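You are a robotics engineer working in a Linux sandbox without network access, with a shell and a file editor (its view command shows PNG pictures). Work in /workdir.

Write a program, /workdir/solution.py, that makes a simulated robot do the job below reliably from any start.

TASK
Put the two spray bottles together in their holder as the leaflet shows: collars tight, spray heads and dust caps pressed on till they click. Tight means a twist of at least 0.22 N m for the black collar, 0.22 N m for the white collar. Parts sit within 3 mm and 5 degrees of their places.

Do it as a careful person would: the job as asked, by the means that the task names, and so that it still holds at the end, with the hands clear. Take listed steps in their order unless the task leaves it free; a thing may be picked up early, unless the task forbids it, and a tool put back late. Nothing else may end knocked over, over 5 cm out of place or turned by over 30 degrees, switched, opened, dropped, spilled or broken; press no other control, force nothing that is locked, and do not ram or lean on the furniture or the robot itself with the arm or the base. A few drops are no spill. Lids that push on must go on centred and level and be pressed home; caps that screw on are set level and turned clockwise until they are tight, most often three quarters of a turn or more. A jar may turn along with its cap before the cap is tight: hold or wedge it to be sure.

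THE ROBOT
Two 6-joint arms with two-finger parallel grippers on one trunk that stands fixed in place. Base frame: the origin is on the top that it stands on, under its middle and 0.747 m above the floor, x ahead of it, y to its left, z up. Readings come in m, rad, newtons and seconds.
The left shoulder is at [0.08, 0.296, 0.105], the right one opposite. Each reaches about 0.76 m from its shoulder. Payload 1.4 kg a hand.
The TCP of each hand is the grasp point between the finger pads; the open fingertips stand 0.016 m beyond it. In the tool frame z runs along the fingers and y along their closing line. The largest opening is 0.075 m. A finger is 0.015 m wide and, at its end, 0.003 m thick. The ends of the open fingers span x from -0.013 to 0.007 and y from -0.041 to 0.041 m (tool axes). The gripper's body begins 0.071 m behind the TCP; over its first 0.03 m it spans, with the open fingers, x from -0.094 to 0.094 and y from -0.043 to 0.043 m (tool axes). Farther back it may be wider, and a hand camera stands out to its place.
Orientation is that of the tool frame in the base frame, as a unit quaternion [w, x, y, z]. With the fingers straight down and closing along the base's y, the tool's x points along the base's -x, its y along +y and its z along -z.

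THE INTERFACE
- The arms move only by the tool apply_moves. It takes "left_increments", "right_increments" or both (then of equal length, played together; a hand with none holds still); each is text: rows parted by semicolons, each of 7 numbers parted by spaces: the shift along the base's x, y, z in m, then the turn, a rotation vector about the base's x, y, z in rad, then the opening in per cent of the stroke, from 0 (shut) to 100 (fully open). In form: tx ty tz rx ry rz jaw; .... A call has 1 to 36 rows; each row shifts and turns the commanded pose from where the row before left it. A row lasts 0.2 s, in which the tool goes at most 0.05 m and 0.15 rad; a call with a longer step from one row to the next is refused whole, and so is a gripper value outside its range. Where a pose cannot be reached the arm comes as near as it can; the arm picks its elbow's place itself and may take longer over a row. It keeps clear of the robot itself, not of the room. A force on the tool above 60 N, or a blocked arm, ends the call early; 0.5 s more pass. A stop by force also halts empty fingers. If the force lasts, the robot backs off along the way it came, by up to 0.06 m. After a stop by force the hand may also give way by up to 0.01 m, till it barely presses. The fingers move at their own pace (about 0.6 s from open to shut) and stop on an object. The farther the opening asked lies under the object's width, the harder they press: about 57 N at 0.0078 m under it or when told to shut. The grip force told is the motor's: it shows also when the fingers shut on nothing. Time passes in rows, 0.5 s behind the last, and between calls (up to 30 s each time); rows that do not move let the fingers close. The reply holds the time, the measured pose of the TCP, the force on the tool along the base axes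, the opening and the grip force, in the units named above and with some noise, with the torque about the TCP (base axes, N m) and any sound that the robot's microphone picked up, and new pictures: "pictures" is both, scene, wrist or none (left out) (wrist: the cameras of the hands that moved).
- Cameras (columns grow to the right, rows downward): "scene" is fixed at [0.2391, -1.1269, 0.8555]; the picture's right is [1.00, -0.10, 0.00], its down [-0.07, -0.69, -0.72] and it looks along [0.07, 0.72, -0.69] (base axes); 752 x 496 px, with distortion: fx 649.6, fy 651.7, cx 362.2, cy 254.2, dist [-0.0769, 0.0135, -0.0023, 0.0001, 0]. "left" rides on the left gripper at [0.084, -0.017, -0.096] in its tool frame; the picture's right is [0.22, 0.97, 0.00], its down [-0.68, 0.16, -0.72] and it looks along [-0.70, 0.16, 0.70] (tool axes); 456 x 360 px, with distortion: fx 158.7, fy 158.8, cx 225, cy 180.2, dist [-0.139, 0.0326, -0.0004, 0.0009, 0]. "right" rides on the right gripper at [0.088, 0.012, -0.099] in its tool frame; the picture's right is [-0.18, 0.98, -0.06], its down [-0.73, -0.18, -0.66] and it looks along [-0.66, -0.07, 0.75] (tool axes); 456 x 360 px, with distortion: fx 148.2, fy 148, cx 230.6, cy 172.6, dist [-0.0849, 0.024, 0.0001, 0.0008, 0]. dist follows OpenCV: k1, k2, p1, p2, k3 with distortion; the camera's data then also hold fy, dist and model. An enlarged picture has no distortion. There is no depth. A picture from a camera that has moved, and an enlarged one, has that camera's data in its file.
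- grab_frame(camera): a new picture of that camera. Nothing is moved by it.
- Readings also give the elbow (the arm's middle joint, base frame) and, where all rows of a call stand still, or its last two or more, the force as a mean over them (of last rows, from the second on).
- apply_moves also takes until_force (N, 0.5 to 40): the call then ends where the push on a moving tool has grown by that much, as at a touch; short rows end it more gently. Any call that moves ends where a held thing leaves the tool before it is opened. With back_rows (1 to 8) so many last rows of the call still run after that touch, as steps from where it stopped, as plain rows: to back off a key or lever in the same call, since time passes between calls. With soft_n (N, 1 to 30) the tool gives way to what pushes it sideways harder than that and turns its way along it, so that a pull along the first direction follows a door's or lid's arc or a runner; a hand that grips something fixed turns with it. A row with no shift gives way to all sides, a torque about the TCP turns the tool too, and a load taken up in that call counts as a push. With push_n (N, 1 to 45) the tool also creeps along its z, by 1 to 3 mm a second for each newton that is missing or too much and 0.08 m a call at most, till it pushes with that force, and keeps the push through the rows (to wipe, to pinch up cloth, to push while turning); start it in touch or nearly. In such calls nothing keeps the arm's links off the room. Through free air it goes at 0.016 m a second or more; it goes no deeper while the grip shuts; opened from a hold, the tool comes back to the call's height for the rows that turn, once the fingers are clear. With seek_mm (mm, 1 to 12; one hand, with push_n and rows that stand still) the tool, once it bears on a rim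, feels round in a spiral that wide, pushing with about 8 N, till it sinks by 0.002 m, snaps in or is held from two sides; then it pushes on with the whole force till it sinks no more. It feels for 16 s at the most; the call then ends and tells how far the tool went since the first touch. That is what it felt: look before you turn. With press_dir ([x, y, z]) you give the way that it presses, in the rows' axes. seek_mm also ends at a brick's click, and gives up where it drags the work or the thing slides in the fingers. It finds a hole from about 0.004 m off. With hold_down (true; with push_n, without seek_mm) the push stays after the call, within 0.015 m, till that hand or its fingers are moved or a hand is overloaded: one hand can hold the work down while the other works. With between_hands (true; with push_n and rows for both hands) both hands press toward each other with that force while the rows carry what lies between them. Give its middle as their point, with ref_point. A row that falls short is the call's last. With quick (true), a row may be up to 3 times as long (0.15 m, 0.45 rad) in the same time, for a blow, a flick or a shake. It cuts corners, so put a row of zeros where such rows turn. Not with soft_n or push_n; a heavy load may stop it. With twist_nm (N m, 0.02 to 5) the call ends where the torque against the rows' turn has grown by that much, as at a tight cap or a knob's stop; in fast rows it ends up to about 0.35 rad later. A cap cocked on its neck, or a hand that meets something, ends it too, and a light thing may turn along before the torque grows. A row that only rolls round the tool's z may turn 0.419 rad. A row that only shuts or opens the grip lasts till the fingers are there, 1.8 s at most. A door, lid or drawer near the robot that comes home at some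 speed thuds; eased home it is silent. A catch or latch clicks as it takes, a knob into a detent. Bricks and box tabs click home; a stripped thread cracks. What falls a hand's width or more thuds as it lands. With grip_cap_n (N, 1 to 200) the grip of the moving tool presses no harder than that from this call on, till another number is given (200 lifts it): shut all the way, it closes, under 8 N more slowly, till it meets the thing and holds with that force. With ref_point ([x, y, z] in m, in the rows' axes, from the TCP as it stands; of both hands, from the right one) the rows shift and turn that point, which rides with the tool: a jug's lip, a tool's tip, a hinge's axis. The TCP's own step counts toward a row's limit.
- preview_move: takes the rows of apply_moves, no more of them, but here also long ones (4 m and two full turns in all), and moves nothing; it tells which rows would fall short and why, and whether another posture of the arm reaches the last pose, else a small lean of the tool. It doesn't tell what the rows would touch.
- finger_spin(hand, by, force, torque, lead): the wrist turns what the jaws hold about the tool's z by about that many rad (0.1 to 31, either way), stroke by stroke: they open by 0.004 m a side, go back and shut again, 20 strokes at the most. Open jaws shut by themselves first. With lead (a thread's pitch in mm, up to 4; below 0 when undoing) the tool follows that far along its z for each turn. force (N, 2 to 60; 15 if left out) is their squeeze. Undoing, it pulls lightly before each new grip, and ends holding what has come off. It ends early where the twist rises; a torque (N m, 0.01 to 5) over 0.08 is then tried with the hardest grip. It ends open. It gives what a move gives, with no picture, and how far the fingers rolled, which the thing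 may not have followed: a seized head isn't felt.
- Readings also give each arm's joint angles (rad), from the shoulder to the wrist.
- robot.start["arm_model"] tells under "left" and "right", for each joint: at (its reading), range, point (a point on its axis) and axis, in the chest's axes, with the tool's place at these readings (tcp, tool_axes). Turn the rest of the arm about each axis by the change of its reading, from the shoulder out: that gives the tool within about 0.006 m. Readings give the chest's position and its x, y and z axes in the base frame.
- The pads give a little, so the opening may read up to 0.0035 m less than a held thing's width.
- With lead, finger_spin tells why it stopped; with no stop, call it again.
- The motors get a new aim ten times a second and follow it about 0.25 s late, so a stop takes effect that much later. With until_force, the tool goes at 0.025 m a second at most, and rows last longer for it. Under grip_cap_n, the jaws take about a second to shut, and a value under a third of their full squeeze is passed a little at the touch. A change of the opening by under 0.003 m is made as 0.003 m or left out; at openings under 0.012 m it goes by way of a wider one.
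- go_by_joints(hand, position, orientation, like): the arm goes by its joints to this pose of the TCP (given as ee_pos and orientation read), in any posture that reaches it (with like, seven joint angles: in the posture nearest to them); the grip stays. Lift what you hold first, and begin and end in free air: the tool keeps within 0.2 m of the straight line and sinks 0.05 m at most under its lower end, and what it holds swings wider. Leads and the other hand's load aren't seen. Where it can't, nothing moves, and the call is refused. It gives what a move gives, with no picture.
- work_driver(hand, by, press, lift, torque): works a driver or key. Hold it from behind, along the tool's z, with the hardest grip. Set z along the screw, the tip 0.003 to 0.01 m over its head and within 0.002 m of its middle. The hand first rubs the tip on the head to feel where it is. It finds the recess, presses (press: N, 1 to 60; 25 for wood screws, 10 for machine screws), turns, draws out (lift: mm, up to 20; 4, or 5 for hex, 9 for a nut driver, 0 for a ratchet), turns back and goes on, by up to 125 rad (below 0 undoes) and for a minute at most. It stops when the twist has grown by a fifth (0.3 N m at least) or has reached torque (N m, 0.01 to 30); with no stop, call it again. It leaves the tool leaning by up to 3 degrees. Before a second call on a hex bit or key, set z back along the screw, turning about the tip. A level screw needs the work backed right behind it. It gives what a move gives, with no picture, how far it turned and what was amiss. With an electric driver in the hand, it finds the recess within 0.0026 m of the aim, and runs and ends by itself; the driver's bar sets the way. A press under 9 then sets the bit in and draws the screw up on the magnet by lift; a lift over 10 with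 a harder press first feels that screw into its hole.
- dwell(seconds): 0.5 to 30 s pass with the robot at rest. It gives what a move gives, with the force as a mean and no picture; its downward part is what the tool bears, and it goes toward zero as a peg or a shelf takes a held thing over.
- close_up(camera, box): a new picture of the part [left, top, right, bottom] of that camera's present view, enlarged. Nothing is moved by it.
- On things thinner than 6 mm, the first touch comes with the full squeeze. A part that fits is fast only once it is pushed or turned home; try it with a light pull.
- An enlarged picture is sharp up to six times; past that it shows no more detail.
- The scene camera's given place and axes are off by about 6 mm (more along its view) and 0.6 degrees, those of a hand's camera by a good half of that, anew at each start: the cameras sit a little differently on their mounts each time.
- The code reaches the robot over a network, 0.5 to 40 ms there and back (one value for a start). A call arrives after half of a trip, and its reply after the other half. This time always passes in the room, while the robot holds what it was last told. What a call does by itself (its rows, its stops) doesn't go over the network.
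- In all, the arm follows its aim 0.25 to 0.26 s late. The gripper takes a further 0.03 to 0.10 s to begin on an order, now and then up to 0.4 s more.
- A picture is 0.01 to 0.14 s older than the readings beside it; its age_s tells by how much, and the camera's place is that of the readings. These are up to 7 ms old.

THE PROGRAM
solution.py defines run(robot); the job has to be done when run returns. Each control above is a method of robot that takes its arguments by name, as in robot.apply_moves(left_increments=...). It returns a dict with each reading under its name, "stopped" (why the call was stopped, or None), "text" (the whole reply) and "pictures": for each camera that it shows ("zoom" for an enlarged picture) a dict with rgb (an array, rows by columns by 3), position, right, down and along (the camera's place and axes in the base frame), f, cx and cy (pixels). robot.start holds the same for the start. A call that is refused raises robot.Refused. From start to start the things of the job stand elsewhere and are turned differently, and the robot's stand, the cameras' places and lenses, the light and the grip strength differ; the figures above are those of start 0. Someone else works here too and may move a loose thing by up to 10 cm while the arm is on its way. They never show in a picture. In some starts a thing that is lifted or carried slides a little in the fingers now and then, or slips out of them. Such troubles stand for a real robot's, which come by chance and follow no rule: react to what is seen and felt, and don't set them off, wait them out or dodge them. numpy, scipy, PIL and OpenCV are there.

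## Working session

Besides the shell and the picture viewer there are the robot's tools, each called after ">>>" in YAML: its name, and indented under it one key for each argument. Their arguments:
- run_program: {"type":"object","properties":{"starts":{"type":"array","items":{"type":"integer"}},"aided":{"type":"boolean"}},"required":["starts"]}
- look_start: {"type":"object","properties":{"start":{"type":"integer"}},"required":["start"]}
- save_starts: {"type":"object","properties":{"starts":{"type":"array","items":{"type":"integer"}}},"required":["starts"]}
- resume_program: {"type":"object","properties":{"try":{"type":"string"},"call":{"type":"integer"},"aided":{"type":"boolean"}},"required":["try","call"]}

Start 0 reads:
clock: 0.0
left_ee_pos: [0.2987, 0.243, 0.1223]
left_orientation: [-0.009, 0.0, 1.0, -0.001]
left_wrist_force: [0.2, 0.3, -0.4]
left_torque: [-0.01, 0.01, 0.0]
left_width: 0.075
left_gripper_force: 0.1
left_joint angles: [0.195, 0.077, 0.0, 1.759, 1.321, 1.566, 0.197]
left_elbow: [0.1, 0.292, 0.3681]
right_ee_pos: [0.1877, -0.6287, 0.1169]
right_orientation: [-0.001, 0.002, 1.0, -0.008]
right_wrist_force: [-0.1, -0.1, -0.4]
right_torque: [-0.01, -0.02, 0.02]
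right_width: 0.075
right_gripper_force: 0.1
right_joint angles: [-1.086, 0.37, 0.0, 1.417, 1.34, 1.58, -1.082]
right_elbow: [0.114, -0.4019, 0.351]
chest position: [0.0001, -0.0003, 0.1049]
chest axes: [[1.0, 0.0, 0.0], [0.0, 1.0, 0.0], [0.0, 0.0, 1.0]]
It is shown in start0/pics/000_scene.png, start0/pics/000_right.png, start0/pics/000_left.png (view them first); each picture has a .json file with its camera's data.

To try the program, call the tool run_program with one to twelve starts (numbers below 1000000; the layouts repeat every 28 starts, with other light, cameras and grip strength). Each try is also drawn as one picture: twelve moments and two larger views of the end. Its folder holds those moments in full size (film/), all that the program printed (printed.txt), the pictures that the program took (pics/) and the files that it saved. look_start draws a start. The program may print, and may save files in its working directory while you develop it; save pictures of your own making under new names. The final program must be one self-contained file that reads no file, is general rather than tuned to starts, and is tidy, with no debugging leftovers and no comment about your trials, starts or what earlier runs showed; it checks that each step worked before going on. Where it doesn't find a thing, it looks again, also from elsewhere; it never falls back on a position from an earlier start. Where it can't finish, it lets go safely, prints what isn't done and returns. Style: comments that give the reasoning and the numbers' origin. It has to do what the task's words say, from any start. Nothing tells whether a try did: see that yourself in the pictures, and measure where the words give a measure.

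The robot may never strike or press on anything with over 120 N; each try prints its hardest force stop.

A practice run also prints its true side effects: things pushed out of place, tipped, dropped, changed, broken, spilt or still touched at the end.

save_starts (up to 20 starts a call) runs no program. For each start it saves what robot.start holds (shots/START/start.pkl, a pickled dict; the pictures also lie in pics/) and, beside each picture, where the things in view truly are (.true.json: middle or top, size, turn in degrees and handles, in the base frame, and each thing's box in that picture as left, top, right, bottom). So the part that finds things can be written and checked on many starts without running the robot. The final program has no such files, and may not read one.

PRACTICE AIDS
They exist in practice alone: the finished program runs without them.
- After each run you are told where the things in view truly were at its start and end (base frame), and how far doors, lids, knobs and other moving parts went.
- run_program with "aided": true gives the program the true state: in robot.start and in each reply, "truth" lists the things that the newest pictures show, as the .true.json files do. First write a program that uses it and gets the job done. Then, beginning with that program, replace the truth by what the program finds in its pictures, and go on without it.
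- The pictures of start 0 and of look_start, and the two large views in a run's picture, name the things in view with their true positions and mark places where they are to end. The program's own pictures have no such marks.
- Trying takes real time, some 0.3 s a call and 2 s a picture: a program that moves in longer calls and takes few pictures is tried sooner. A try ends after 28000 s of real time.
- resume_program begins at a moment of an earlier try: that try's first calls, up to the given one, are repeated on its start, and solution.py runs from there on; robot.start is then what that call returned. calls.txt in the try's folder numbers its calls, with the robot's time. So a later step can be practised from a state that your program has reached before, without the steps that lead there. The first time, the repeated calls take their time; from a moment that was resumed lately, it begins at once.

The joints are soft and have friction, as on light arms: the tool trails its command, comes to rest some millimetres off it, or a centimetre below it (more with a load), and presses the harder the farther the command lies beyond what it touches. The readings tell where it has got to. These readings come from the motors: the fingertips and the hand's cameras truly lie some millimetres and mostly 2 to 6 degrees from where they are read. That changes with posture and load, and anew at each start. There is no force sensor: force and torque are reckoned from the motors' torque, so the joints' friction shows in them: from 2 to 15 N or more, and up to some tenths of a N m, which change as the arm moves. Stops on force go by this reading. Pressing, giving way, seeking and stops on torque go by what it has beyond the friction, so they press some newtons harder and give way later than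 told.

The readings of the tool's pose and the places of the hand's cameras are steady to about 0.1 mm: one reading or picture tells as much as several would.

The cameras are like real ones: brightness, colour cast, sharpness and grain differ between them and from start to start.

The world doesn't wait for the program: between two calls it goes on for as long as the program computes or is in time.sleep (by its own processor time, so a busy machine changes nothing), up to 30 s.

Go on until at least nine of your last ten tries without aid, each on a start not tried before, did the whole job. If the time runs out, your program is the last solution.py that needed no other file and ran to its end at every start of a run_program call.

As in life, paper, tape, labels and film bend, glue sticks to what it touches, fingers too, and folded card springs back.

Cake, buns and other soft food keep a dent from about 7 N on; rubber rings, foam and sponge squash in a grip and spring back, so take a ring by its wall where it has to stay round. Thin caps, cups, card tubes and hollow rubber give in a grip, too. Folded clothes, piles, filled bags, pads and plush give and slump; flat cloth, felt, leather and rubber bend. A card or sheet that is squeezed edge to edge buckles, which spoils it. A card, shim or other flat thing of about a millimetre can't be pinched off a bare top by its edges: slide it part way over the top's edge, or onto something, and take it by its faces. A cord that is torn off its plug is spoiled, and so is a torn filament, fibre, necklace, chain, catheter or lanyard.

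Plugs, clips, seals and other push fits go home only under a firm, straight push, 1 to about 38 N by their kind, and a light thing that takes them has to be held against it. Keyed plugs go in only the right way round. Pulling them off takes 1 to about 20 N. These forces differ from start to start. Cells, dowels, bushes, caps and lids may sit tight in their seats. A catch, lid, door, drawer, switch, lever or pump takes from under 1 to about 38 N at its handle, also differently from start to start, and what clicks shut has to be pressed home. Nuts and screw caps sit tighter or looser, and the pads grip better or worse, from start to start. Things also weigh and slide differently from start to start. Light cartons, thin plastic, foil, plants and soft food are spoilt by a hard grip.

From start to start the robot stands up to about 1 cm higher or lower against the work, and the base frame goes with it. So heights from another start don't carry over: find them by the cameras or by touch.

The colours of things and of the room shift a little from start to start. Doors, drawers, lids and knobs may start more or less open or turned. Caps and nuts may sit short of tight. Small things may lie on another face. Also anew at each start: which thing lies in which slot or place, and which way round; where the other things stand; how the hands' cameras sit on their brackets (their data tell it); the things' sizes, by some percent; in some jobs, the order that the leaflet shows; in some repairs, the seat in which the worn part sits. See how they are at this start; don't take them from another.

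```bash
cd /workdir; ls -laR . | head -50; cat start0/pics/*.json; nproc; free -g; python3 -V; pip list 2>/dev/null
```

```text
.:
total 16
drwxr-xr-x  4 agent agent 4096 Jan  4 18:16 .
drwxr-xr-x 22 root  root  4096 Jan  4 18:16 ..
drwxr-xr-x  2 agent agent 4096 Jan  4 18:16 pics
drwxr-xr-x  3 agent agent 4096 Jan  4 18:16 start0

./pics:
total 8
drwxr-xr-x 2 agent agent 4096 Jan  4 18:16 .
drwxr-xr-x 4 agent agent 4096 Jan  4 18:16 ..

./start0:
total 12
drwxr-xr-x 3 agent agent 4096 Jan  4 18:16 .
drwxr-xr-x 4 agent agent 4096 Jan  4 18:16 ..
drwxr-xr-x 2 agent agent 4096 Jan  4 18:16 pics

./start0/pics:
total 952
drwxr-xr-x 2 agent agent   4096 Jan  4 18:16 .
drwxr-xr-x 3 agent agent   4096 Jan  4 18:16 ..
-rw-r--r-- 1 agent agent    272 Jan  1  1970 000_left.json
-rw-r--r-- 1 agent agent 168427 Jan  1  1970 000_left.png
-rw-r--r-- 1 agent agent    277 Jan  1  1970 000_right.json
-rw-r--r-- 1 agent agent 234587 Jan  1  1970 000_right.png
-rw-r--r-- 1 agent agent    277 Jan  1  1970 000_scene.json
-rw-r--r-- 1 agent agent 541503 Jan  1  1970 000_scene.png
{"position": [0.2164, 0.2265, 0.2192], "right": [-0.2229, 0.9748, 0.0], "down": [0.6907, 0.1579, 0.7057], "along": [0.688, 0.1572, -0.7085], "f": 158.7, "cx": 225.0, "cy": 180.2, "fy": 158.8, "dist": [-0.139, 0.0326, -0.0004, 0.0009, 0], "model": "radial", "age_s": 0.047}{"position": [0.0989, -0.6143, 0.2155], "right": [0.1834, 0.9819, 0.0478], "down": [0.7284, -0.1684, 0.6641], "along": [0.6601, -0.0869, -0.7461], "f": 148.2, "cx": 230.6, "cy": 172.6, "fy": 148.0, "dist": [-0.0849, 0.024, 0.0001, 0.0008, 0], "model": "radial", "age_s": 0.032}{"position": [0.2391, -1.1269, 0.8555], "right": [0.9955, -0.0952, 0.0], "down": [-0.0658, -0.6883, -0.7224], "along": [0.0688, 0.7192, -0.6914], "f": 649.6, "cx": 362.2, "cy":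 254.2, "fy": 651.7, "dist": [-0.0769, 0.0135, -0.0023, 0.0001, 0], "model": "radial", "age_s": 0.03}2
               total        used        free      shared  buff/cache   available
Mem:               3           0           3           0           0           3
Swap:              0           0           0
Python 3.13.15
```

View /workdir/start0/pics/000_scene.png

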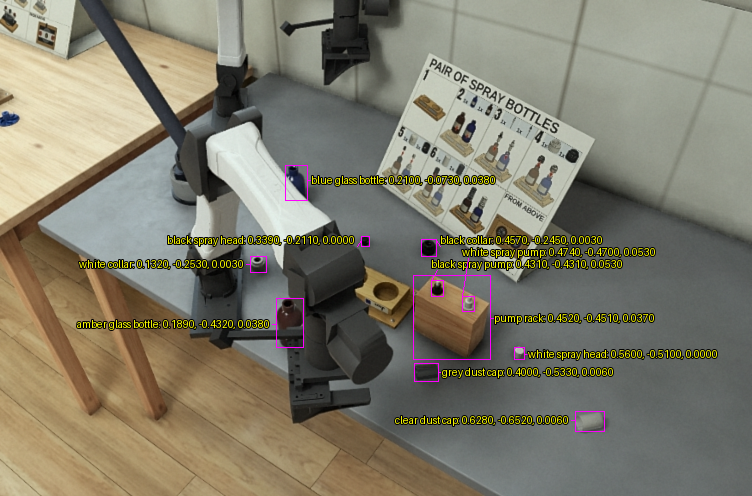

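View /workdir/start0/pics/000_right.png

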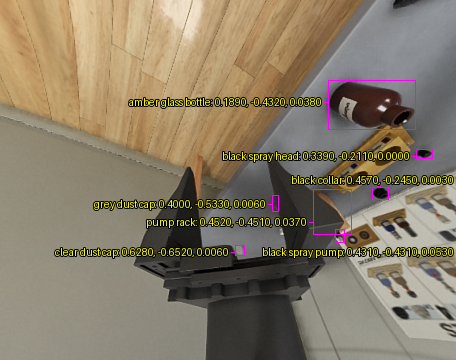

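View /workdir/start0/pics/000_left.png

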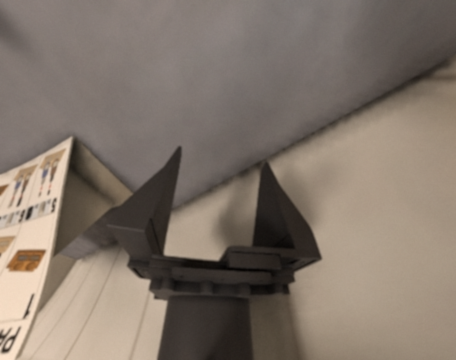

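>>> save_starts:
  starts: [0,1,2,3,4,5,6,7,8,9,10,11,12,13,14,15,16,17,18,19]

```text
shots/0: start.pkl, pics/000_scene.true.json, pics/000_right.true.json, pics/000_left.true.json
shots/1: start.pkl, pics/000_scene.true.json, pics/000_right.true.json, pics/000_left.true.json
shots/2: start.pkl, pics/000_scene.true.json, pics/000_right.true.json, pics/000_left.true.json
shots/3: start.pkl, pics/000_scene.true.json, pics/000_right.true.json, pics/000_left.true.json
shots/4: start.pkl, pics/000_scene.true.json, pics/000_right.true.json, pics/000_left.true.json
shots/5: start.pkl, pics/000_scene.true.json, pics/000_right.true.json, pics/000_left.true.json
shots/6: start.pkl, pics/000_scene.true.json, pics/000_right.true.json, pics/000_left.true.json
shots/7: start.pkl, pics/000_scene.true.json, pics/000_right.true.json, pics/000_left.true.json
shots/8: start.pkl, pics/000_scene.true.json, pics/000_right.true.json, pics/000_left.true.json
shots/9: start.pkl, pics/000_scene.true.json, pics/000_right.true.json, pics/000_left.true.json
shots/10: start.pkl, pics/000_scene.true.json, pics/000_right.true.json, pics/000_left.true.json
shots/11: start.pkl, pics/000_scene.true.json, pics/000_right.true.json, pics/000_left.true.json
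shots/12: start.pkl, pics/000_scene.true.json, pics/000_right.true.json, pics/000_left.true.json
shots/13: start.pkl, pics/000_scene.true.json, pics/000_right.true.json, pics/000_left.true.json
shots/14: start.pkl, pics/000_scene.true.json, pics/000_right.true.json, pics/000_left.true.json
shots/15: start.pkl, pics/000_scene.true.json, pics/000_right.true.json, pics/000_left.true.json
shots/16: start.pkl, pics/000_scene.true.json, pics/000_right.true.json, pics/000_left.true.json
shots/17: start.pkl, pics/000_scene.true.json, pics/000_right.true.json, pics/000_left.true.json
shots/18: start.pkl, pics/000_scene.true.json, pics/000_right.true.json, pics/000_left.true.json
shots/19: start.pkl, pics/000_scene.true.json, pics/000_right.true.json, pics/000_left.true.json
```

```bash
cd /workdir; ls -R shots | head -40; cat shots/0/pics/*scene*.true.json; python3 -c "
import numpy, scipy, cv2, PIL; print(numpy.__version__, scipy.__version__, cv2.__version__, PIL.__version__)
import pkgutil; print([m.name for m in pkgutil.iter_modules() if 'site-packages' in str(m.module_finder)])"; which gcc g++ cc clang; lscpu | head -30
```

```text
shots:
0
1
10
11
12
13
14
15
16
17
18
19
2
3
4
5
6
7
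8
9

shots/0:
pics
start.pkl

shots/0/pics:
000_left.json
000_left.png
000_left.true.json
000_right.json
000_right.png
000_right.true.json
000_scene.json
000_scene.png
000_scene.true.json

shots/1:
pics
start.pkl
{"time_s": 0.0, "things": [{"name": "amber glass bottle", "centre": [0.189, -0.432, 0.038], "size": [0.044, 0.044, 0.091], "yaw": 28.0, "tilt": 0, "foot_top_z": [-0.007, 0.084], "box": [276, 298, 303, 347]}, {"name": "black spray pump", "centre": [0.431, -0.431, 0.053], "size": [0.02, 0.02, 0.105], "yaw": 37.0, "tilt": 0, "foot_top_z": [0.001, 0.106], "box": [431, 280, 443, 296]}, {"name": "blue glass bottle", "centre": [0.21, -0.073, 0.038], "size": [0.044, 0.044, 0.091], "yaw": -161.0, "tilt": 0, "foot_top_z": [-0.007, 0.084], "box": [285, 165, 307, 200]}, {"name": "white spray pump", "centre": [0.474, -0.47, 0.053], "size": [0.02, 0.02, 0.105], "yaw": -174.0, "tilt": 0, "foot_top_z": [0.001, 0.106], "box": [462, 296, 474, 311]}, {"name": "black collar", "centre": [0.457, -0.245, 0.003], "size": [0.028, 0.028, 0.02], "yaw": 51.0, "tilt": 0, "foot_top_z": [-0.007, 0.013], "box": [421, 239, 436, 256]}, {"name": "black spray head", "centre": [0.339, -0.211, 0.0], "size": [0.014, 0.014, 0.014], "yaw": 37.0, "tilt": 0, "foot_top_z": [-0.007, 0.008], "box": [361, 236, 369, 246]}, {"name": "grey dust cap", "centre": [0.4, -0.533, 0.006], "size": [0.025, 0.025, 0.034], "yaw": 1.0, "tilt": 90, "foot_top_z": [-0.007, 0.018], "box": [414, 363, 438, 381]}, {"name": "white collar", "centre": [0.132, -0.253, 0.003], "size": [0.028, 0.028, 0.02], "yaw": -91.0, "tilt": 0, "foot_top_z": [-0.007, 0.013], "box": [250, 256, 266, 272]}, {"name": "white spray head", "centre": [0.56, -0.51, 0.0], "size": [0.014, 0.014, 0.014], "yaw": 13.0, "tilt": 0, "foot_top_z": [-0.007, 0.008], "box":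 [514, 347, 524, 359]}, {"name": "clear dust cap", "centre": [0.628, -0.652, 0.006], "size": [0.025, 0.025, 0.034], "yaw": 5.0, "tilt": 90, "foot_top_z": [-0.007, 0.018], "box": [575, 411, 604, 431]}, {"name": "pump rack", "centre": [0.452, -0.451, 0.037], "size": [0.106, 0.054, 0.089], "yaw": -43.0, "tilt": 0, "foot_top_z": [-0.007, 0.082], "box": [413, 275, 490, 359]}]}2.3.5 1.16.1 4.12.0 12.3.0
['OpenGL', 'PIL', 'absl', 'etils', 'fsspec', 'glfw', 'importlib_resources', 'mujoco', 'numpy', 'scipy', 'typing_extensions', 'zipp']which: no gcc in (/usr/local/sbin:/usr/local/bin:/usr/sbin:/usr/bin:/sbin:/bin)
which: no g++ in (/usr/local/sbin:/usr/local/bin:/usr/sbin:/usr/bin:/sbin:/bin)
which: no cc in (/usr/local/sbin:/usr/local/bin:/usr/sbin:/usr/bin:/sbin:/bin)
which: no clang in (/usr/local/sbin:/usr/local/bin:/usr/sbin:/usr/bin:/sbin:/bin)
bash: lscpu: command not found
```

```bash
cd /workdir; python3 -c "
import pickle, numpy as np
s=pickle.load(open('shots/0/start.pkl','rb'))
for k,v in s.items():
    if k=='pictures':
        for c,p in v.items(): print(c,{a:(b if a!='rgb' else b.shape) for a,b in p.items()})
    else: print(k,':',v)
from PIL import Image
for n in range(4):
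    im=Image.new('RGB',(752*2,496*3))
    for i in range(6):
        k=n*6+i
        if k<20: im.paste(Image.fromarray(pickle.load(open(f'shots/{k}/start.pkl','rb'))['pictures']['scene']['rgb']),(752*(i%2),496*(i//2)))
    im.save(f'/tmp/m{n}.png')
"
```

```text
stopped : None
text : clock: 0.0
left_ee_pos: [0.2987, 0.243, 0.1223]
left_orientation: [-0.009, 0.0, 1.0, -0.001]
left_wrist_force: [0.2, 0.3, -0.4]
left_torque: [-0.01, 0.01, 0.0]
left_width: 0.075
left_gripper_force: 0.1
left_joint angles: [0.195, 0.077, 0.0, 1.759, 1.321, 1.566, 0.197]
left_elbow: [0.1, 0.292, 0.3681]
right_ee_pos: [0.1877, -0.6287, 0.1169]
right_orientation: [-0.001, 0.002, 1.0, -0.008]
right_wrist_force: [-0.1, -0.1, -0.4]
right_torque: [-0.01, -0.02, 0.02]
right_width: 0.075
right_gripper_force: 0.1
right_joint angles: [-1.086, 0.37, 0.0, 1.417, 1.34, 1.58, -1.082]
right_elbow: [0.114, -0.4019, 0.351]
chest position: [0.0001, -0.0003, 0.1049]
chest axes: [[1.0, 0.0, 0.0], [0.0, 1.0, 0.0], [0.0, 0.0, 1.0]]
clock : 0.0
left_ee_pos : [0.2987, 0.243, 0.1223]
left_orientation : [-0.009, 0.0, 1.0, -0.001]
left_wrist_force : [0.2, 0.3, -0.4]
left_torque : [-0.01, 0.01, 0.0]
left_width : 0.075
left_gripper_force : 0.1
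left_joint angles : [0.195, 0.077, 0.0, 1.759, 1.321, 1.566, 0.197]
left_elbow : [0.1, 0.292, 0.3681]
right_ee_pos : [0.1877, -0.6287, 0.1169]
right_orientation : [-0.001, 0.002, 1.0, -0.008]
right_wrist_force : [-0.1, -0.1, -0.4]
right_torque : [-0.01, -0.02, 0.02]
right_width : 0.075
right_gripper_force : 0.1
right_joint angles : [-1.086, 0.37, 0.0, 1.417, 1.34, 1.58, -1.082]
right_elbow : [0.114, -0.4019, 0.351]
chest position : [0.0001, -0.0003, 0.1049]
chest axes : [[1.0, 0.0, 0.0], [0.0, 1.0, 0.0], [0.0, 0.0, 1.0]]
scene {'position': array([ 0.2391, -1.1269,  0.8555]), 'right': array([ 0.9955, -0.0952,  0.    ]), 'down': array([-0.0658, -0.6883, -0.7224]), 'along': array([ 0.0688,  0.7192, -0.6914]), 'f': 649.6, 'cx': 362.2, 'cy': 254.2, 'fy': 651.7, 'dist': array([-0.0769,  0.0135, -0.0023,  0.0001,  0.    ]), 'model': 'radial', 'age_s': 0.03, 'rgb': (496, 752, 3)}
right {'position': array([ 0.0989, -0.6143,  0.2155]), 'right': array([0.1834, 0.9819, 0.0478]), 'down': array([ 0.7284, -0.1684,  0.6641]), 'along': array([ 0.6601, -0.0869, -0.7461]), 'f': 148.2, 'cx': 230.6, 'cy': 172.6, 'fy': 148.0, 'dist': array([-0.0849,  0.024 ,  0.0001,  0.0008,  0.    ]), 'model': 'radial', 'age_s': 0.032, 'rgb': (360, 456, 3)}
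left {'position': array([0.2164, 0.2265, 0.2192]), 'right': array([-0.2229,  0.9748,  0.    ]), 'down': array([0.6907, 0.1579, 0.7057]), 'along': array([ 0.688 ,  0.1572, -0.7085]), 'f': 158.7, 'cx': 225.0, 'cy': 180.2, 'fy': 158.8, 'dist': array([-0.139 ,  0.0326, -0.0004,  0.0009,  0.    ]), 'model': 'radial', 'age_s': 0.047, 'rgb': (360, 456, 3)}
arm_model : {'left': {'at': [0.19618, 0.07714, 0.0, 1.75982, 1.32191, 1.56469, 0.19635], 'range': [[-2.58309, 3.01942], [-1.53589, 2.05949], [0.0, 0.0], [0.03491, 3.05433], [-1.53589, 1.53589], [0.03491, 3.10669], [-2.05949, 2.05949]], 'point': [[0.06, 0.3, -0.0409], [0.0796, 0.2961, 0.0], [0.0796, 0.2961, 0.0], [0.0996, 0.2921, 0.2633], [0.3469, 0.243, 0.2567], [0.3844, 0.2356, 0.182], [0.345, 0.2432, 0.1474]], 'axis': [[0.0, 0.0, -1.0], [0.1949, 0.9808, 0.0], [0.0, 0.0, 0.0], [0.1949, 0.9808, 0.0], [0.1949, 0.9808, 0.0], [0.9807, -0.1948, -0.0172], [0.0181, 0.0026, 0.9998]], 'slides': [False, False, False, False, False, False, False], 'tcp': [0.2986, 0.2428, 0.0172], 'tool_axes': [[-0.9998, -0.0003, 0.0181], [-0.0003, 1.0, -0.0026], [-0.0181, -0.0026, -0.9998]]}, 'right': {'at': [-1.08559, 0.37018, 0.0, 1.41703, 1.34006, 1.57952, -1.08245], 'range': [[-2.58309, 3.01942], [-1.53589, 2.05949], [0.0, 0.0], [0.03491, 3.05433], [-1.53589, 1.53589], [0.03491, 3.10669], [-2.05949, 2.05949]], 'point': [[0.06, -0.3, -0.0409], [0.0693, -0.3177, 0.0], [0.0693, -0.3177, 0.0], [0.1139, -0.4022, 0.2461], [0.2315, -0.6253, 0.2521], [0.2504, -0.6611, 0.1787], [0.2319, -0.6268, 0.1428]], 'axis': [[0.0, 0.0, 1.0], [0.8846, 0.4664, 0.0], [0.0, 0.0, 0.0], [0.8846, 0.4664, 0.0], [0.8846, 0.4664, 0.0], [-0.4663, 0.8845, -0.0141], [-0.0011, -0.0165, -0.9999]], 'slides': [False, False, False, False, False, False, False], 'tcp': [0.1878, -0.6288, 0.0119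], 'tool_axes': [[-1.0, 0.0033, 0.001], [0.0033, 0.9999, -0.0165], [-0.0011, -0.0165, -0.9999]]}}
```

View /tmp/m0.png

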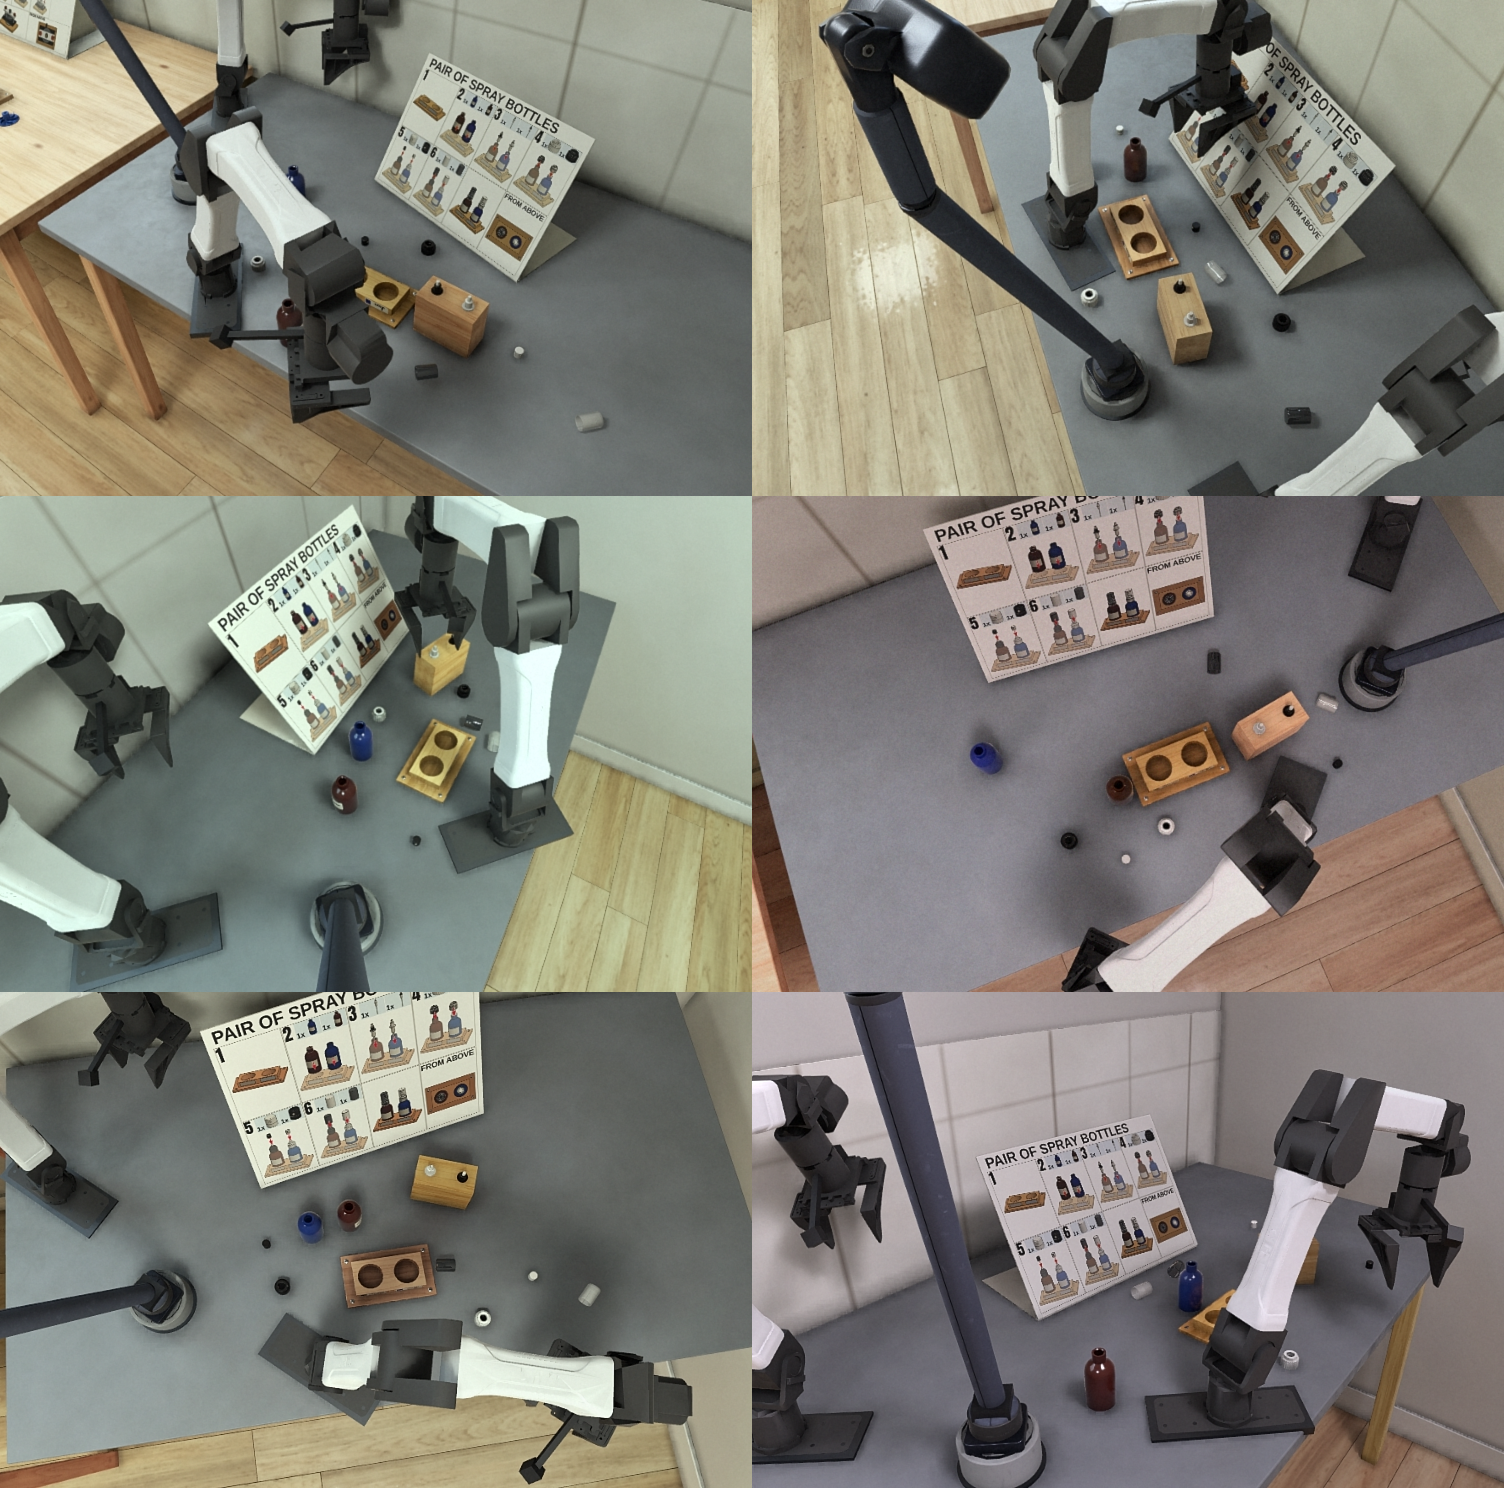

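View /tmp/m1.png

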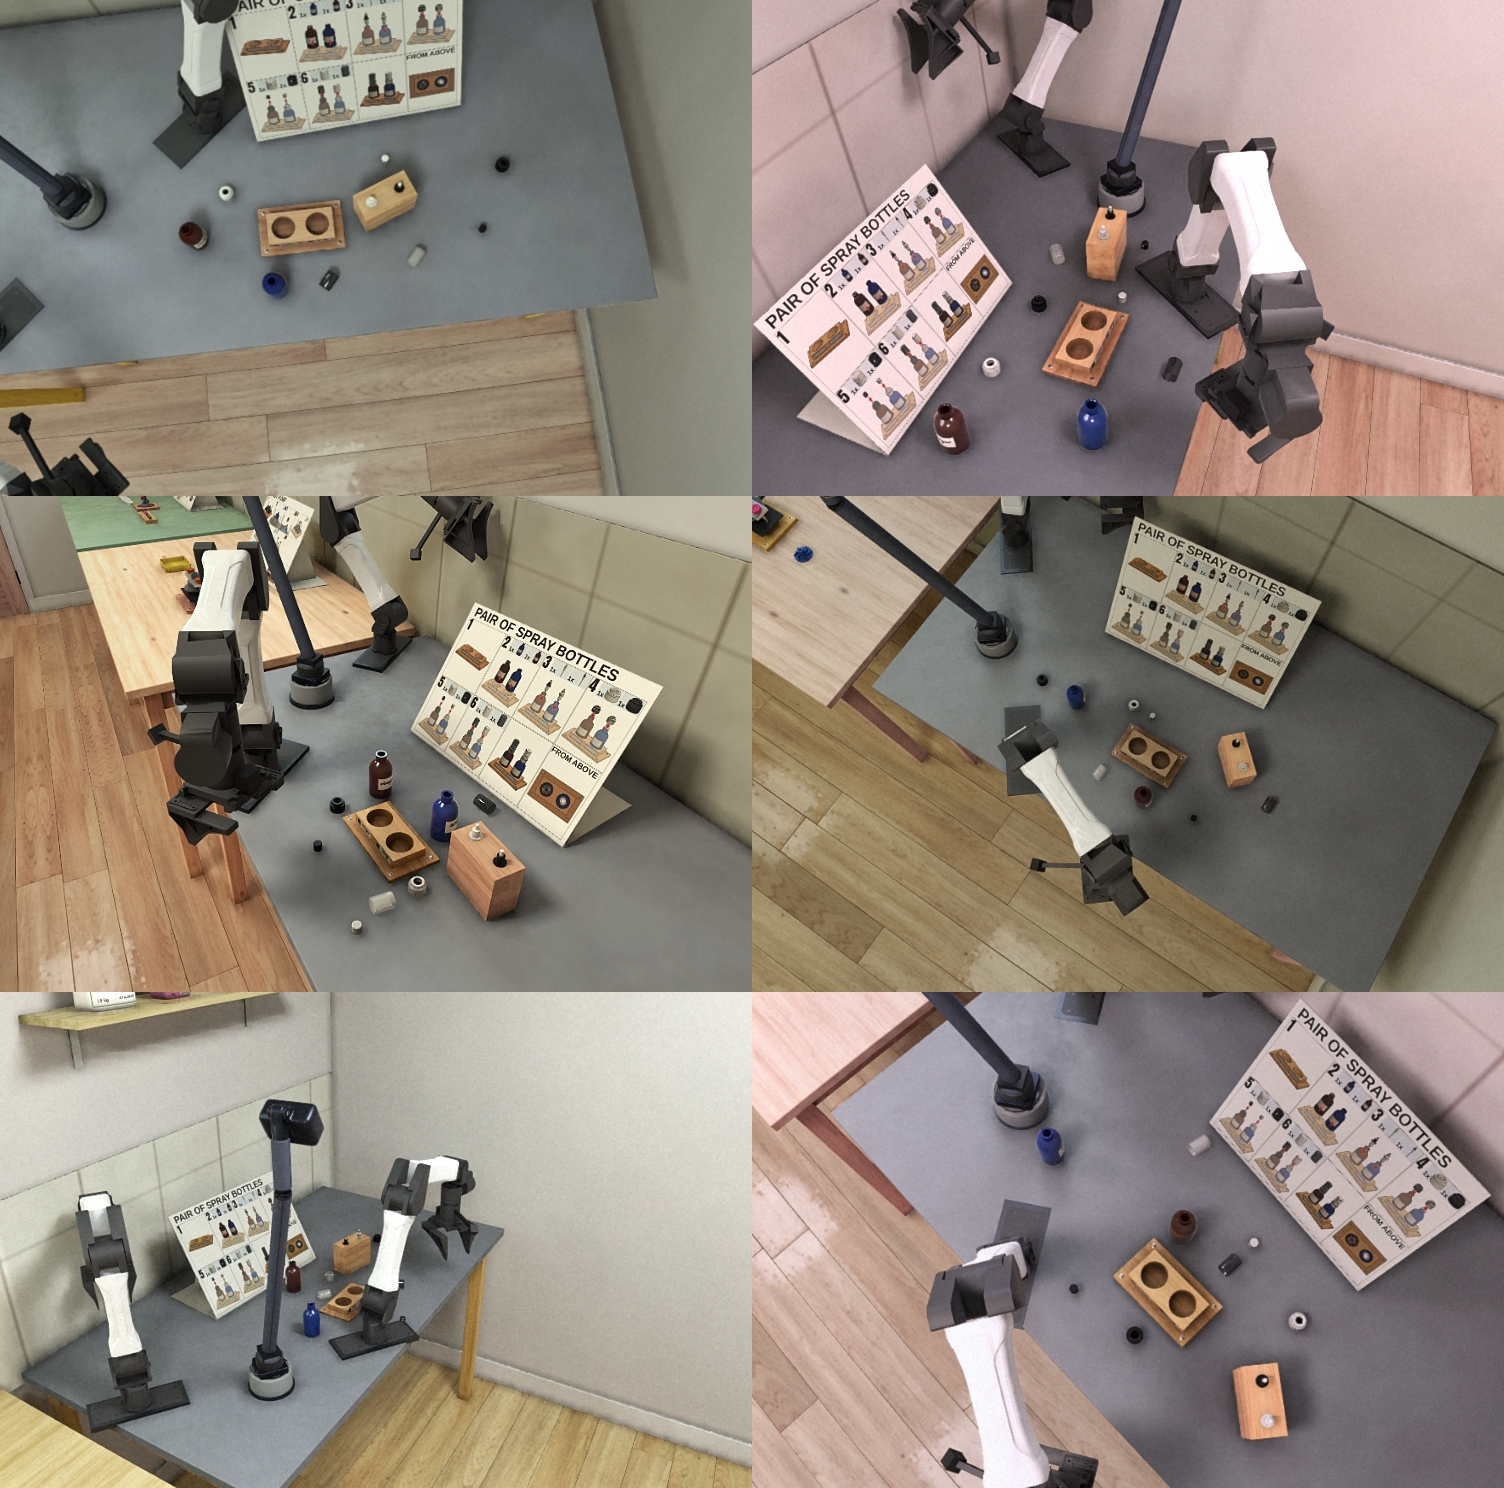

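>>> save_starts:
  starts: [20,21,22,23,24,25,26,27,28,29,30,31,56,57,84,85]

```text
shots/20: start.pkl, pics/000_scene.true.json, pics/000_right.true.json, pics/000_left.true.json
shots/21: start.pkl, pics/000_scene.true.json, pics/000_right.true.json, pics/000_left.true.json
shots/22: start.pkl, pics/000_scene.true.json, pics/000_right.true.json, pics/000_left.true.json
shots/23: start.pkl, pics/000_scene.true.json, pics/000_right.true.json, pics/000_left.true.json
shots/24: start.pkl, pics/000_scene.true.json, pics/000_right.true.json, pics/000_left.true.json
shots/25: start.pkl, pics/000_scene.true.json, pics/000_right.true.json, pics/000_left.true.json
shots/26: start.pkl, pics/000_scene.true.json, pics/000_right.true.json, pics/000_left.true.json
shots/27: start.pkl, pics/000_scene.true.json, pics/000_right.true.json, pics/000_left.true.json
shots/28: start.pkl, pics/000_scene.true.json, pics/000_right.true.json, pics/000_left.true.json
shots/29: start.pkl, pics/000_scene.true.json, pics/000_right.true.json, pics/000_left.true.json
shots/30: start.pkl, pics/000_scene.true.json, pics/000_right.true.json, pics/000_left.true.json
shots/31: start.pkl, pics/000_scene.true.json, pics/000_right.true.json, pics/000_left.true.json
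shots/56: start.pkl, pics/000_scene.true.json, pics/000_right.true.json, pics/000_left.true.json
shots/57: start.pkl, pics/000_scene.true.json, pics/000_right.true.json, pics/000_left.true.json
shots/84: start.pkl, pics/000_scene.true.json, pics/000_right.true.json, pics/000_left.true.json
shots/85: start.pkl, pics/000_scene.true.json, pics/000_right.true.json, pics/000_left.true.json
```

```bash
cd /workdir; cat > /tmp/a.py <<'E'
import pickle, numpy as np, json, glob
for k in list(range(32))+[56,57,84,85]:
    s=pickle.load(open(f'shots/{k}/start.pkl','rb'))
    T={}
    for f in glob.glob(f'shots/{k}/pics/*.true.json'):
        for t in json.load(open(f))['things']: T[t['name']]=t
    print(k, 'L',s['left_ee_pos'],'R',s['right_ee_pos'],'cam',s['pictures']['scene']['position'].round(2),s['pictures']['scene']['f'], len(T))
    if k in (0,28,56,84,1,29,6):
        for n,t in sorted(T.items()): print('    ',n,t.get('centre'),t['size'],t['yaw'],t['tilt'],t['foot_top_z'])
E
python3 /tmp/a.py
```

```text
0 L [0.2987, 0.243, 0.1223] R [0.1877, -0.6287, 0.1169] cam [ 0.24 -1.13  0.86] 649.6 11
     amber glass bottle [0.189, -0.432, 0.038] [0.044, 0.044, 0.091] 28.0 0 [-0.007, 0.084]
     black collar [0.457, -0.245, 0.003] [0.028, 0.028, 0.02] 51.0 0 [-0.007, 0.013]
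     black spray head [0.339, -0.211, 0.0] [0.014, 0.014, 0.014] 37.0 0 [-0.007, 0.008]
     black spray pump [0.431, -0.431, 0.053] [0.02, 0.02, 0.105] 37.0 0 [0.001, 0.106]
     blue glass bottle [0.21, -0.073, 0.038] [0.044, 0.044, 0.091] -161.0 0 [-0.007, 0.084]
     clear dust cap [0.628, -0.652, 0.006] [0.025, 0.025, 0.034] 5.0 90 [-0.007, 0.018]
     grey dust cap [0.4, -0.533, 0.006] [0.025, 0.025, 0.034] 1.0 90 [-0.007, 0.018]
     pump rack [0.452, -0.451, 0.037] [0.106, 0.054, 0.089] -43.0 0 [-0.007, 0.082]
     white collar [0.132, -0.253, 0.003] [0.028, 0.028, 0.02] -91.0 0 [-0.007, 0.013]
     white spray head [0.56, -0.51, 0.0] [0.014, 0.014, 0.014] 13.0 0 [-0.007, 0.008]
     white spray pump [0.474, -0.47, 0.053] [0.02, 0.02, 0.105] -174.0 0 [0.001, 0.106]
1 L [0.305, 0.2966, 0.1351] R [0.3982, -0.2974, 0.117] cam [-0.16 -0.36  0.92] 630.5 12
     amber glass bottle [0.241, 0.37, 0.044] [0.045, 0.045, 0.092] 172.0 0 [-0.002, 0.09]
     black collar [0.291, -0.036, 0.008] [0.029, 0.029, 0.021] -143.0 0 [-0.002, 0.018]
     black spray head [0.273, 0.2, 0.005] [0.015, 0.015, 0.015] -92.0 0 [-0.002, 0.012]
     black spray pump [0.147, 0.06, 0.059] [0.02, 0.02, 0.107] -93.0 0 [0.005, 0.113]
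     blue glass bottle [0.147, 0.423, 0.044] [0.045, 0.045, 0.092] 106.0 0 [-0.002, 0.09]
     clear dust cap [0.247, 0.098, 0.01] [0.026, 0.026, 0.034] 96.0 90 [-0.002, 0.023]
     grey dust cap [0.215, -0.179, 0.01] [0.026, 0.026, 0.034] 152.0 90 [-0.002, 0.023]
     leaflet [0.426, 0.21, 0.127] [0.409, 0.187, 0.258] -94.0 0 [-0.002, 0.256]
     pump rack [0.139, 0.032, 0.043] [0.108, 0.055, 0.09] -106.0 0 [-0.002, 0.088]
     white collar [0.035, 0.159, 0.008] [0.029, 0.029, 0.021] -87.0 0 [-0.002, 0.018]
     white spray head [0.269, 0.487, 0.005] [0.015, 0.015, 0.015] 41.0 0 [-0.002, 0.012]
     white spray pump [0.131, 0.004, 0.059] [0.02, 0.02, 0.107] -110.0 0 [0.005, 0.113]
2 L [0.2983, 0.2427, 0.1107] R [0.3973, -0.2964, 0.1171] cam [-0.09 -0.02  0.63] 382.7 12
3 L [0.1869, 0.6289, 0.1153] R [0.2988, -0.2435, 0.1238] cam [0.23 0.51 1.07] 643.2 12
4 L [0.2987, 0.2428, 0.1261] R [0.1881, -0.6285, 0.1171] cam [ 0.04 -0.39  1.08] 618.3 12
5 L [0.2993, 0.2428, 0.1785] R [0.1879, -0.6286, 0.1172] cam [-0.54 -0.12  0.56] 583.6 10
6 L [0.0881, 0.6406, 0.1053] R [0.3971, -0.2962, 0.1179] cam [0.65 0.13 1.16] 614.8 12
     amber glass bottle [0.233, 0.111, 0.043] [0.044, 0.044, 0.091] 111.0 0 [-0.002, 0.089]
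     black collar [0.578, 0.632, 0.008] [0.028, 0.028, 0.02] 76.0 0 [-0.002, 0.018]
     black spray head [0.633, 0.503, 0.005] [0.015, 0.015, 0.015] 116.0 0 [-0.002, 0.012]
     black spray pump [0.47, 0.433, 0.058] [0.02, 0.02, 0.106] 174.0 0 [0.005, 0.111]
     blue glass bottle [0.416, 0.148, 0.043] [0.044, 0.044, 0.091] -49.0 0 [-0.002, 0.089]
     clear dust cap [0.574, 0.371, 0.01] [0.025, 0.025, 0.034] 98.0 90 [-0.002, 0.023]
     grey dust cap [0.481, 0.224, 0.01] [0.025, 0.025, 0.034] -82.0 90 [-0.002, 0.023]
     leaflet [0.226, 0.564, 0.132] [0.424, 0.195, 0.268] 53.0 0 [-0.002, 0.266]
     pump rack [0.461, 0.405, 0.042] [0.107, 0.054, 0.089] 70.0 0 [-0.002, 0.087]
     white collar [0.21, 0.216, 0.008] [0.028, 0.028, 0.02] -20.0 0 [-0.002, 0.018]
     white spray head [0.396, 0.482, 0.005] [0.015, 0.015, 0.015] -134.0 0 [-0.002, 0.012]
     white spray pump [0.451, 0.378, 0.058] [0.02, 0.02, 0.106] 123.0 0 [0.005, 0.111]
7 L [0.1876, 0.6296, 0.1176] R [0.3007, -0.2409, 0.2984] cam [0.64 0.89 0.85] 617.0 10
8 L [0.3016, 0.2438, 0.2951] R [0.1593, -0.5408, 0.1229] cam [ 0.6  -0.98  0.67] 547.2 12
9 L [0.2981, 0.2433, 0.13] R [0.1872, -0.6287, 0.1174] cam [ 0.28 -0.74  1.42] 618.1 12
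10 L [0.3052, 0.2971, 0.1334] R [0.1876, -0.6286, 0.1169] cam [-1.18  0.34  1.01] 662.7 12
11 L [0.2973, 0.2436, 0.1391] R [0.1872, -0.6292, 0.117] cam [ 0.3  -0.51  1.08] 643.2 12
12 L [0.298, 0.2431, 0.1351] R [0.3977, -0.2967, 0.117] cam [-0.1  -0.05  0.63] 423.3 12
13 L [0.3016, 0.2436, 0.2952] R [0.1875, -0.6298, 0.1172] cam [ 0.17 -0.54  1.09] 669.3 12
14 L [0.3876, 0.2209, 0.1243] R [0.397, -0.2965, 0.1177] cam [ 0.99 -0.58  0.76] 624.3 11
15 L [0.298, 0.2431, 0.129] R [0.1888, -0.6285, 0.117] cam [-0.03 -0.59  1.5 ] 643.2 11
16 L [0.2982, 0.2428, 0.1262] R [0.3984, -0.2962, 0.1159] cam [-0.6  -0.08  0.33] 548.5 11
17 L [0.2988, 0.2429, 0.1229] R [0.1881, -0.6292, 0.1171] cam [-0.03 -0.3   1.06] 567.8 11
18 L [0.3015, 0.2441, 0.2959] R [0.188, -0.628, 0.1202] cam [ 0.61 -0.89  0.87] 526.7 11
19 L [0.3876, 0.221, 0.1254] R [0.1888, -0.6277, 0.1159] cam [-0.09 -0.3   1.1 ] 577.3 12
20 L [0.2978, 0.2445, 0.1382] R [0.1871, -0.6288, 0.1168] cam [ 0.47 -0.86  0.96] 630.5 11
21 L [0.2988, 0.2435, 0.1258] R [0.1882, -0.6287, 0.117] cam [ 0.46 -0.58  1.05] 513.6 11
22 L [0.2994, 0.2428, 0.1789] R [0.1881, -0.6295, 0.1165] cam [ 0.43 -0.69  1.09] 622.6 12
23 L [0.2979, 0.2435, 0.139] R [0.1878, -0.6295, 0.1171] cam [ 0.15 -0.57  1.08] 649.6 11
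24 L [0.3965, 0.2967, 0.1151] R [0.3057, -0.2969, 0.1234] cam [-0.06 -0.08  1.14] 565.3 12
25 L [0.2983, 0.2433, 0.128] R [0.1871, -0.6288, 0.1172] cam [ 0.28 -0.65  1.09] 624.3 11
26 L [0.3014, 0.2442, 0.2956] R [0.1884, -0.6293, 0.1174] cam [ 0.17 -0.49  1.13] 643.2 12
27 L [0.2976, 0.2431, 0.138] R [0.1882, -0.6287, 0.1173] cam [ 0.65 -0.79  0.85] 636.8 12
28 L [0.2986, 0.2428, 0.1219] R [0.1879, -0.6289, 0.1169] cam [ 0.24 -1.19  0.78] 643.2 11
     amber glass bottle [0.189, -0.432, 0.038] [0.044, 0.044, 0.091] 28.0 0 [-0.007, 0.084]
     black collar [0.457, -0.245, 0.003] [0.028, 0.028, 0.02] 51.0 0 [-0.007, 0.013]
     black spray head [0.339, -0.211, 0.0] [0.014, 0.014, 0.014] 37.0 0 [-0.007, 0.008]
     black spray pump [0.431, -0.431, 0.053] [0.02, 0.02, 0.105] 37.0 0 [0.001, 0.106]
     blue glass bottle [0.21, -0.073, 0.038] [0.044, 0.044, 0.091] -161.0 0 [-0.007, 0.084]
     clear dust cap [0.628, -0.652, 0.006] [0.025, 0.025, 0.034] 5.0 90 [-0.007, 0.018]
     grey dust cap [0.4, -0.533, 0.006] [0.025, 0.025, 0.034] 1.0 90 [-0.007, 0.018]
     pump rack [0.452, -0.451, 0.037] [0.106, 0.054, 0.089] -43.0 0 [-0.007, 0.082]
     white collar [0.132, -0.253, 0.003] [0.028, 0.028, 0.02] -91.0 0 [-0.007, 0.013]
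     white spray head [0.56, -0.51, 0.0] [0.014, 0.014, 0.014] 13.0 0 [-0.007, 0.008]
     white spray pump [0.474, -0.47, 0.053] [0.02, 0.02, 0.105] -174.0 0 [0.001, 0.106]
29 L [0.305, 0.2965, 0.1349] R [0.398, -0.2974, 0.1168] cam [-0.25 -0.35  0.88] 624.3 12
     amber glass bottle [0.241, 0.37, 0.044] [0.045, 0.045, 0.092] 172.0 0 [-0.002, 0.09]
     black collar [0.291, -0.036, 0.008] [0.029, 0.029, 0.021] -143.0 0 [-0.002, 0.018]
     black spray head [0.273, 0.2, 0.005] [0.015, 0.015, 0.015] -92.0 0 [-0.002, 0.012]
     black spray pump [0.147, 0.06, 0.059] [0.02, 0.02, 0.107] -93.0 0 [0.005, 0.113]
     blue glass bottle [0.147, 0.423, 0.044] [0.045, 0.045, 0.092] 106.0 0 [-0.002, 0.09]
     clear dust cap [0.247, 0.098, 0.01] [0.026, 0.026, 0.034] 96.0 90 [-0.002, 0.023]
     grey dust cap [0.215, -0.179, 0.01] [0.026, 0.026, 0.034] 152.0 90 [-0.002, 0.023]
     leaflet [0.426, 0.21, 0.127] [0.409, 0.187, 0.258] -94.0 0 [-0.002, 0.256]
     pump rack [0.139, 0.032, 0.043] [0.108, 0.055, 0.09] -106.0 0 [-0.002, 0.088]
     white collar [0.035, 0.159, 0.008] [0.029, 0.029, 0.021] -87.0 0 [-0.002, 0.018]
     white spray head [0.269, 0.487, 0.005] [0.015, 0.015, 0.015] 41.0 0 [-0.002, 0.012]
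     white spray pump [0.131, 0.004, 0.059] [0.02, 0.02, 0.107] -110.0 0 [0.005, 0.113]
30 L [0.2985, 0.2425, 0.1107] R [0.3974, -0.2962, 0.1169] cam [ 0.31 -1.03  0.4 ] 636.8 12
31 L [0.1869, 0.629, 0.1154] R [0.2987, -0.2436, 0.1238] cam [0.56 0.84 0.83] 656.1 12
56 L [0.2986, 0.2427, 0.1222] R [0.1877, -0.6289, 0.1169] cam [-0.03 -0.44  1.14] 491.5 11
     amber glass bottle [0.189, -0.432, 0.038] [0.044, 0.044, 0.091] 28.0 0 [-0.007, 0.084]
     black collar [0.457, -0.245, 0.003] [0.028, 0.028, 0.02] 51.0 0 [-0.007, 0.013]
     black spray head [0.339, -0.211, 0.0] [0.014, 0.014, 0.014] 37.0 0 [-0.007, 0.008]
     black spray pump [0.431, -0.431, 0.053] [0.02, 0.02, 0.105] 37.0 0 [0.001, 0.106]
     blue glass bottle [0.21, -0.073, 0.038] [0.044, 0.044, 0.091] -161.0 0 [-0.007, 0.084]
     clear dust cap [0.628, -0.652, 0.006] [0.025, 0.025, 0.034] 5.0 90 [-0.007, 0.018]
     grey dust cap [0.4, -0.533, 0.006] [0.025, 0.025, 0.034] 1.0 90 [-0.007, 0.018]
     pump rack [0.452, -0.451, 0.037] [0.106, 0.054, 0.089] -43.0 0 [-0.007, 0.082]
     white collar [0.132, -0.253, 0.003] [0.028, 0.028, 0.02] -91.0 0 [-0.007, 0.013]
     white spray head [0.56, -0.51, 0.0] [0.014, 0.014, 0.014] 13.0 0 [-0.007, 0.008]
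     white spray pump [0.474, -0.47, 0.053] [0.02, 0.02, 0.105] -174.0 0 [0.001, 0.106]
57 L [0.3048, 0.2967, 0.135] R [0.3981, -0.2974, 0.117] cam [-0.52  1.63  0.57] 630.5 11
84 L [0.2983, 0.2432, 0.1222] R [0.1877, -0.6289, 0.1169] cam [-0.1  -0.66  1.45] 636.8 11
     amber glass bottle [0.189, -0.432, 0.038] [0.044, 0.044, 0.091] 28.0 0 [-0.007, 0.084]
     black collar [0.457, -0.245, 0.003] [0.028, 0.028, 0.02] 51.0 0 [-0.007, 0.013]
     black spray head [0.339, -0.211, 0.0] [0.014, 0.014, 0.014] 37.0 0 [-0.007, 0.008]
     black spray pump [0.431, -0.431, 0.053] [0.02, 0.02, 0.105] 37.0 0 [0.001, 0.106]
     blue glass bottle [0.21, -0.073, 0.038] [0.044, 0.044, 0.091] -161.0 0 [-0.007, 0.084]
     clear dust cap [0.628, -0.652, 0.006] [0.025, 0.025, 0.034] 5.0 90 [-0.007, 0.018]
     grey dust cap [0.4, -0.533, 0.006] [0.025, 0.025, 0.034] 1.0 90 [-0.007, 0.018]
     pump rack [0.452, -0.451, 0.037] [0.106, 0.054, 0.089] -43.0 0 [-0.007, 0.082]
     white collar [0.132, -0.253, 0.003] [0.028, 0.028, 0.02] -91.0 0 [-0.007, 0.013]
     white spray head [0.56, -0.51, 0.0] [0.014, 0.014, 0.014] 13.0 0 [-0.007, 0.008]
     white spray pump [0.474, -0.47, 0.053] [0.02, 0.02, 0.105] -174.0 0 [0.001, 0.106]
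85 L [0.3049, 0.2964, 0.1349] R [0.3978, -0.2973, 0.1168] cam [-0.21  0.95  0.46] 643.2 12
```

>>> look_start:
  start: 4

```text
clock: 0.0
left_ee_pos: [0.2987, 0.2428, 0.1261]
left_orientation: [-0.01, 0.0, 1.0, -0.002]
left_wrist_force: [-0.5, -0.2, -0.6]
left_torque: [0.0, 0.01, 0.03]
left_width: 0.075
left_gripper_force: 0.1
left_joint angles: [0.195, 0.079, 0.0, 1.744, 1.337, 1.564, 0.195]
left_elbow: [0.0999, 0.292, 0.3681]
right_ee_pos: [0.1881, -0.6285, 0.1171]
right_orientation: [0.001, 0.002, 1.0, -0.006]
right_wrist_force: [-0.1, 0.4, -0.5]
right_torque: [-0.01, 0.0, -0.02]
right_width: 0.075
right_gripper_force: 0.0
right_joint angles: [-1.086, 0.372, 0.0, 1.414, 1.344, 1.576, -1.08]
right_elbow: [0.1139, -0.4019, 0.3509]
chest position: [-0.0001, -0.0, 0.105]
chest axes: [[1.0, 0.0, 0.0], [0.0, 1.0, 0.0], [0.0, 0.0, 1.0]]
pictures: runs/003_start4/pics/000_scene.png, runs/003_start4/pics/000_right.png, runs/003_start4/pics/000_left.png
```

View /workdir/runs/003_start4/pics/000_scene.png

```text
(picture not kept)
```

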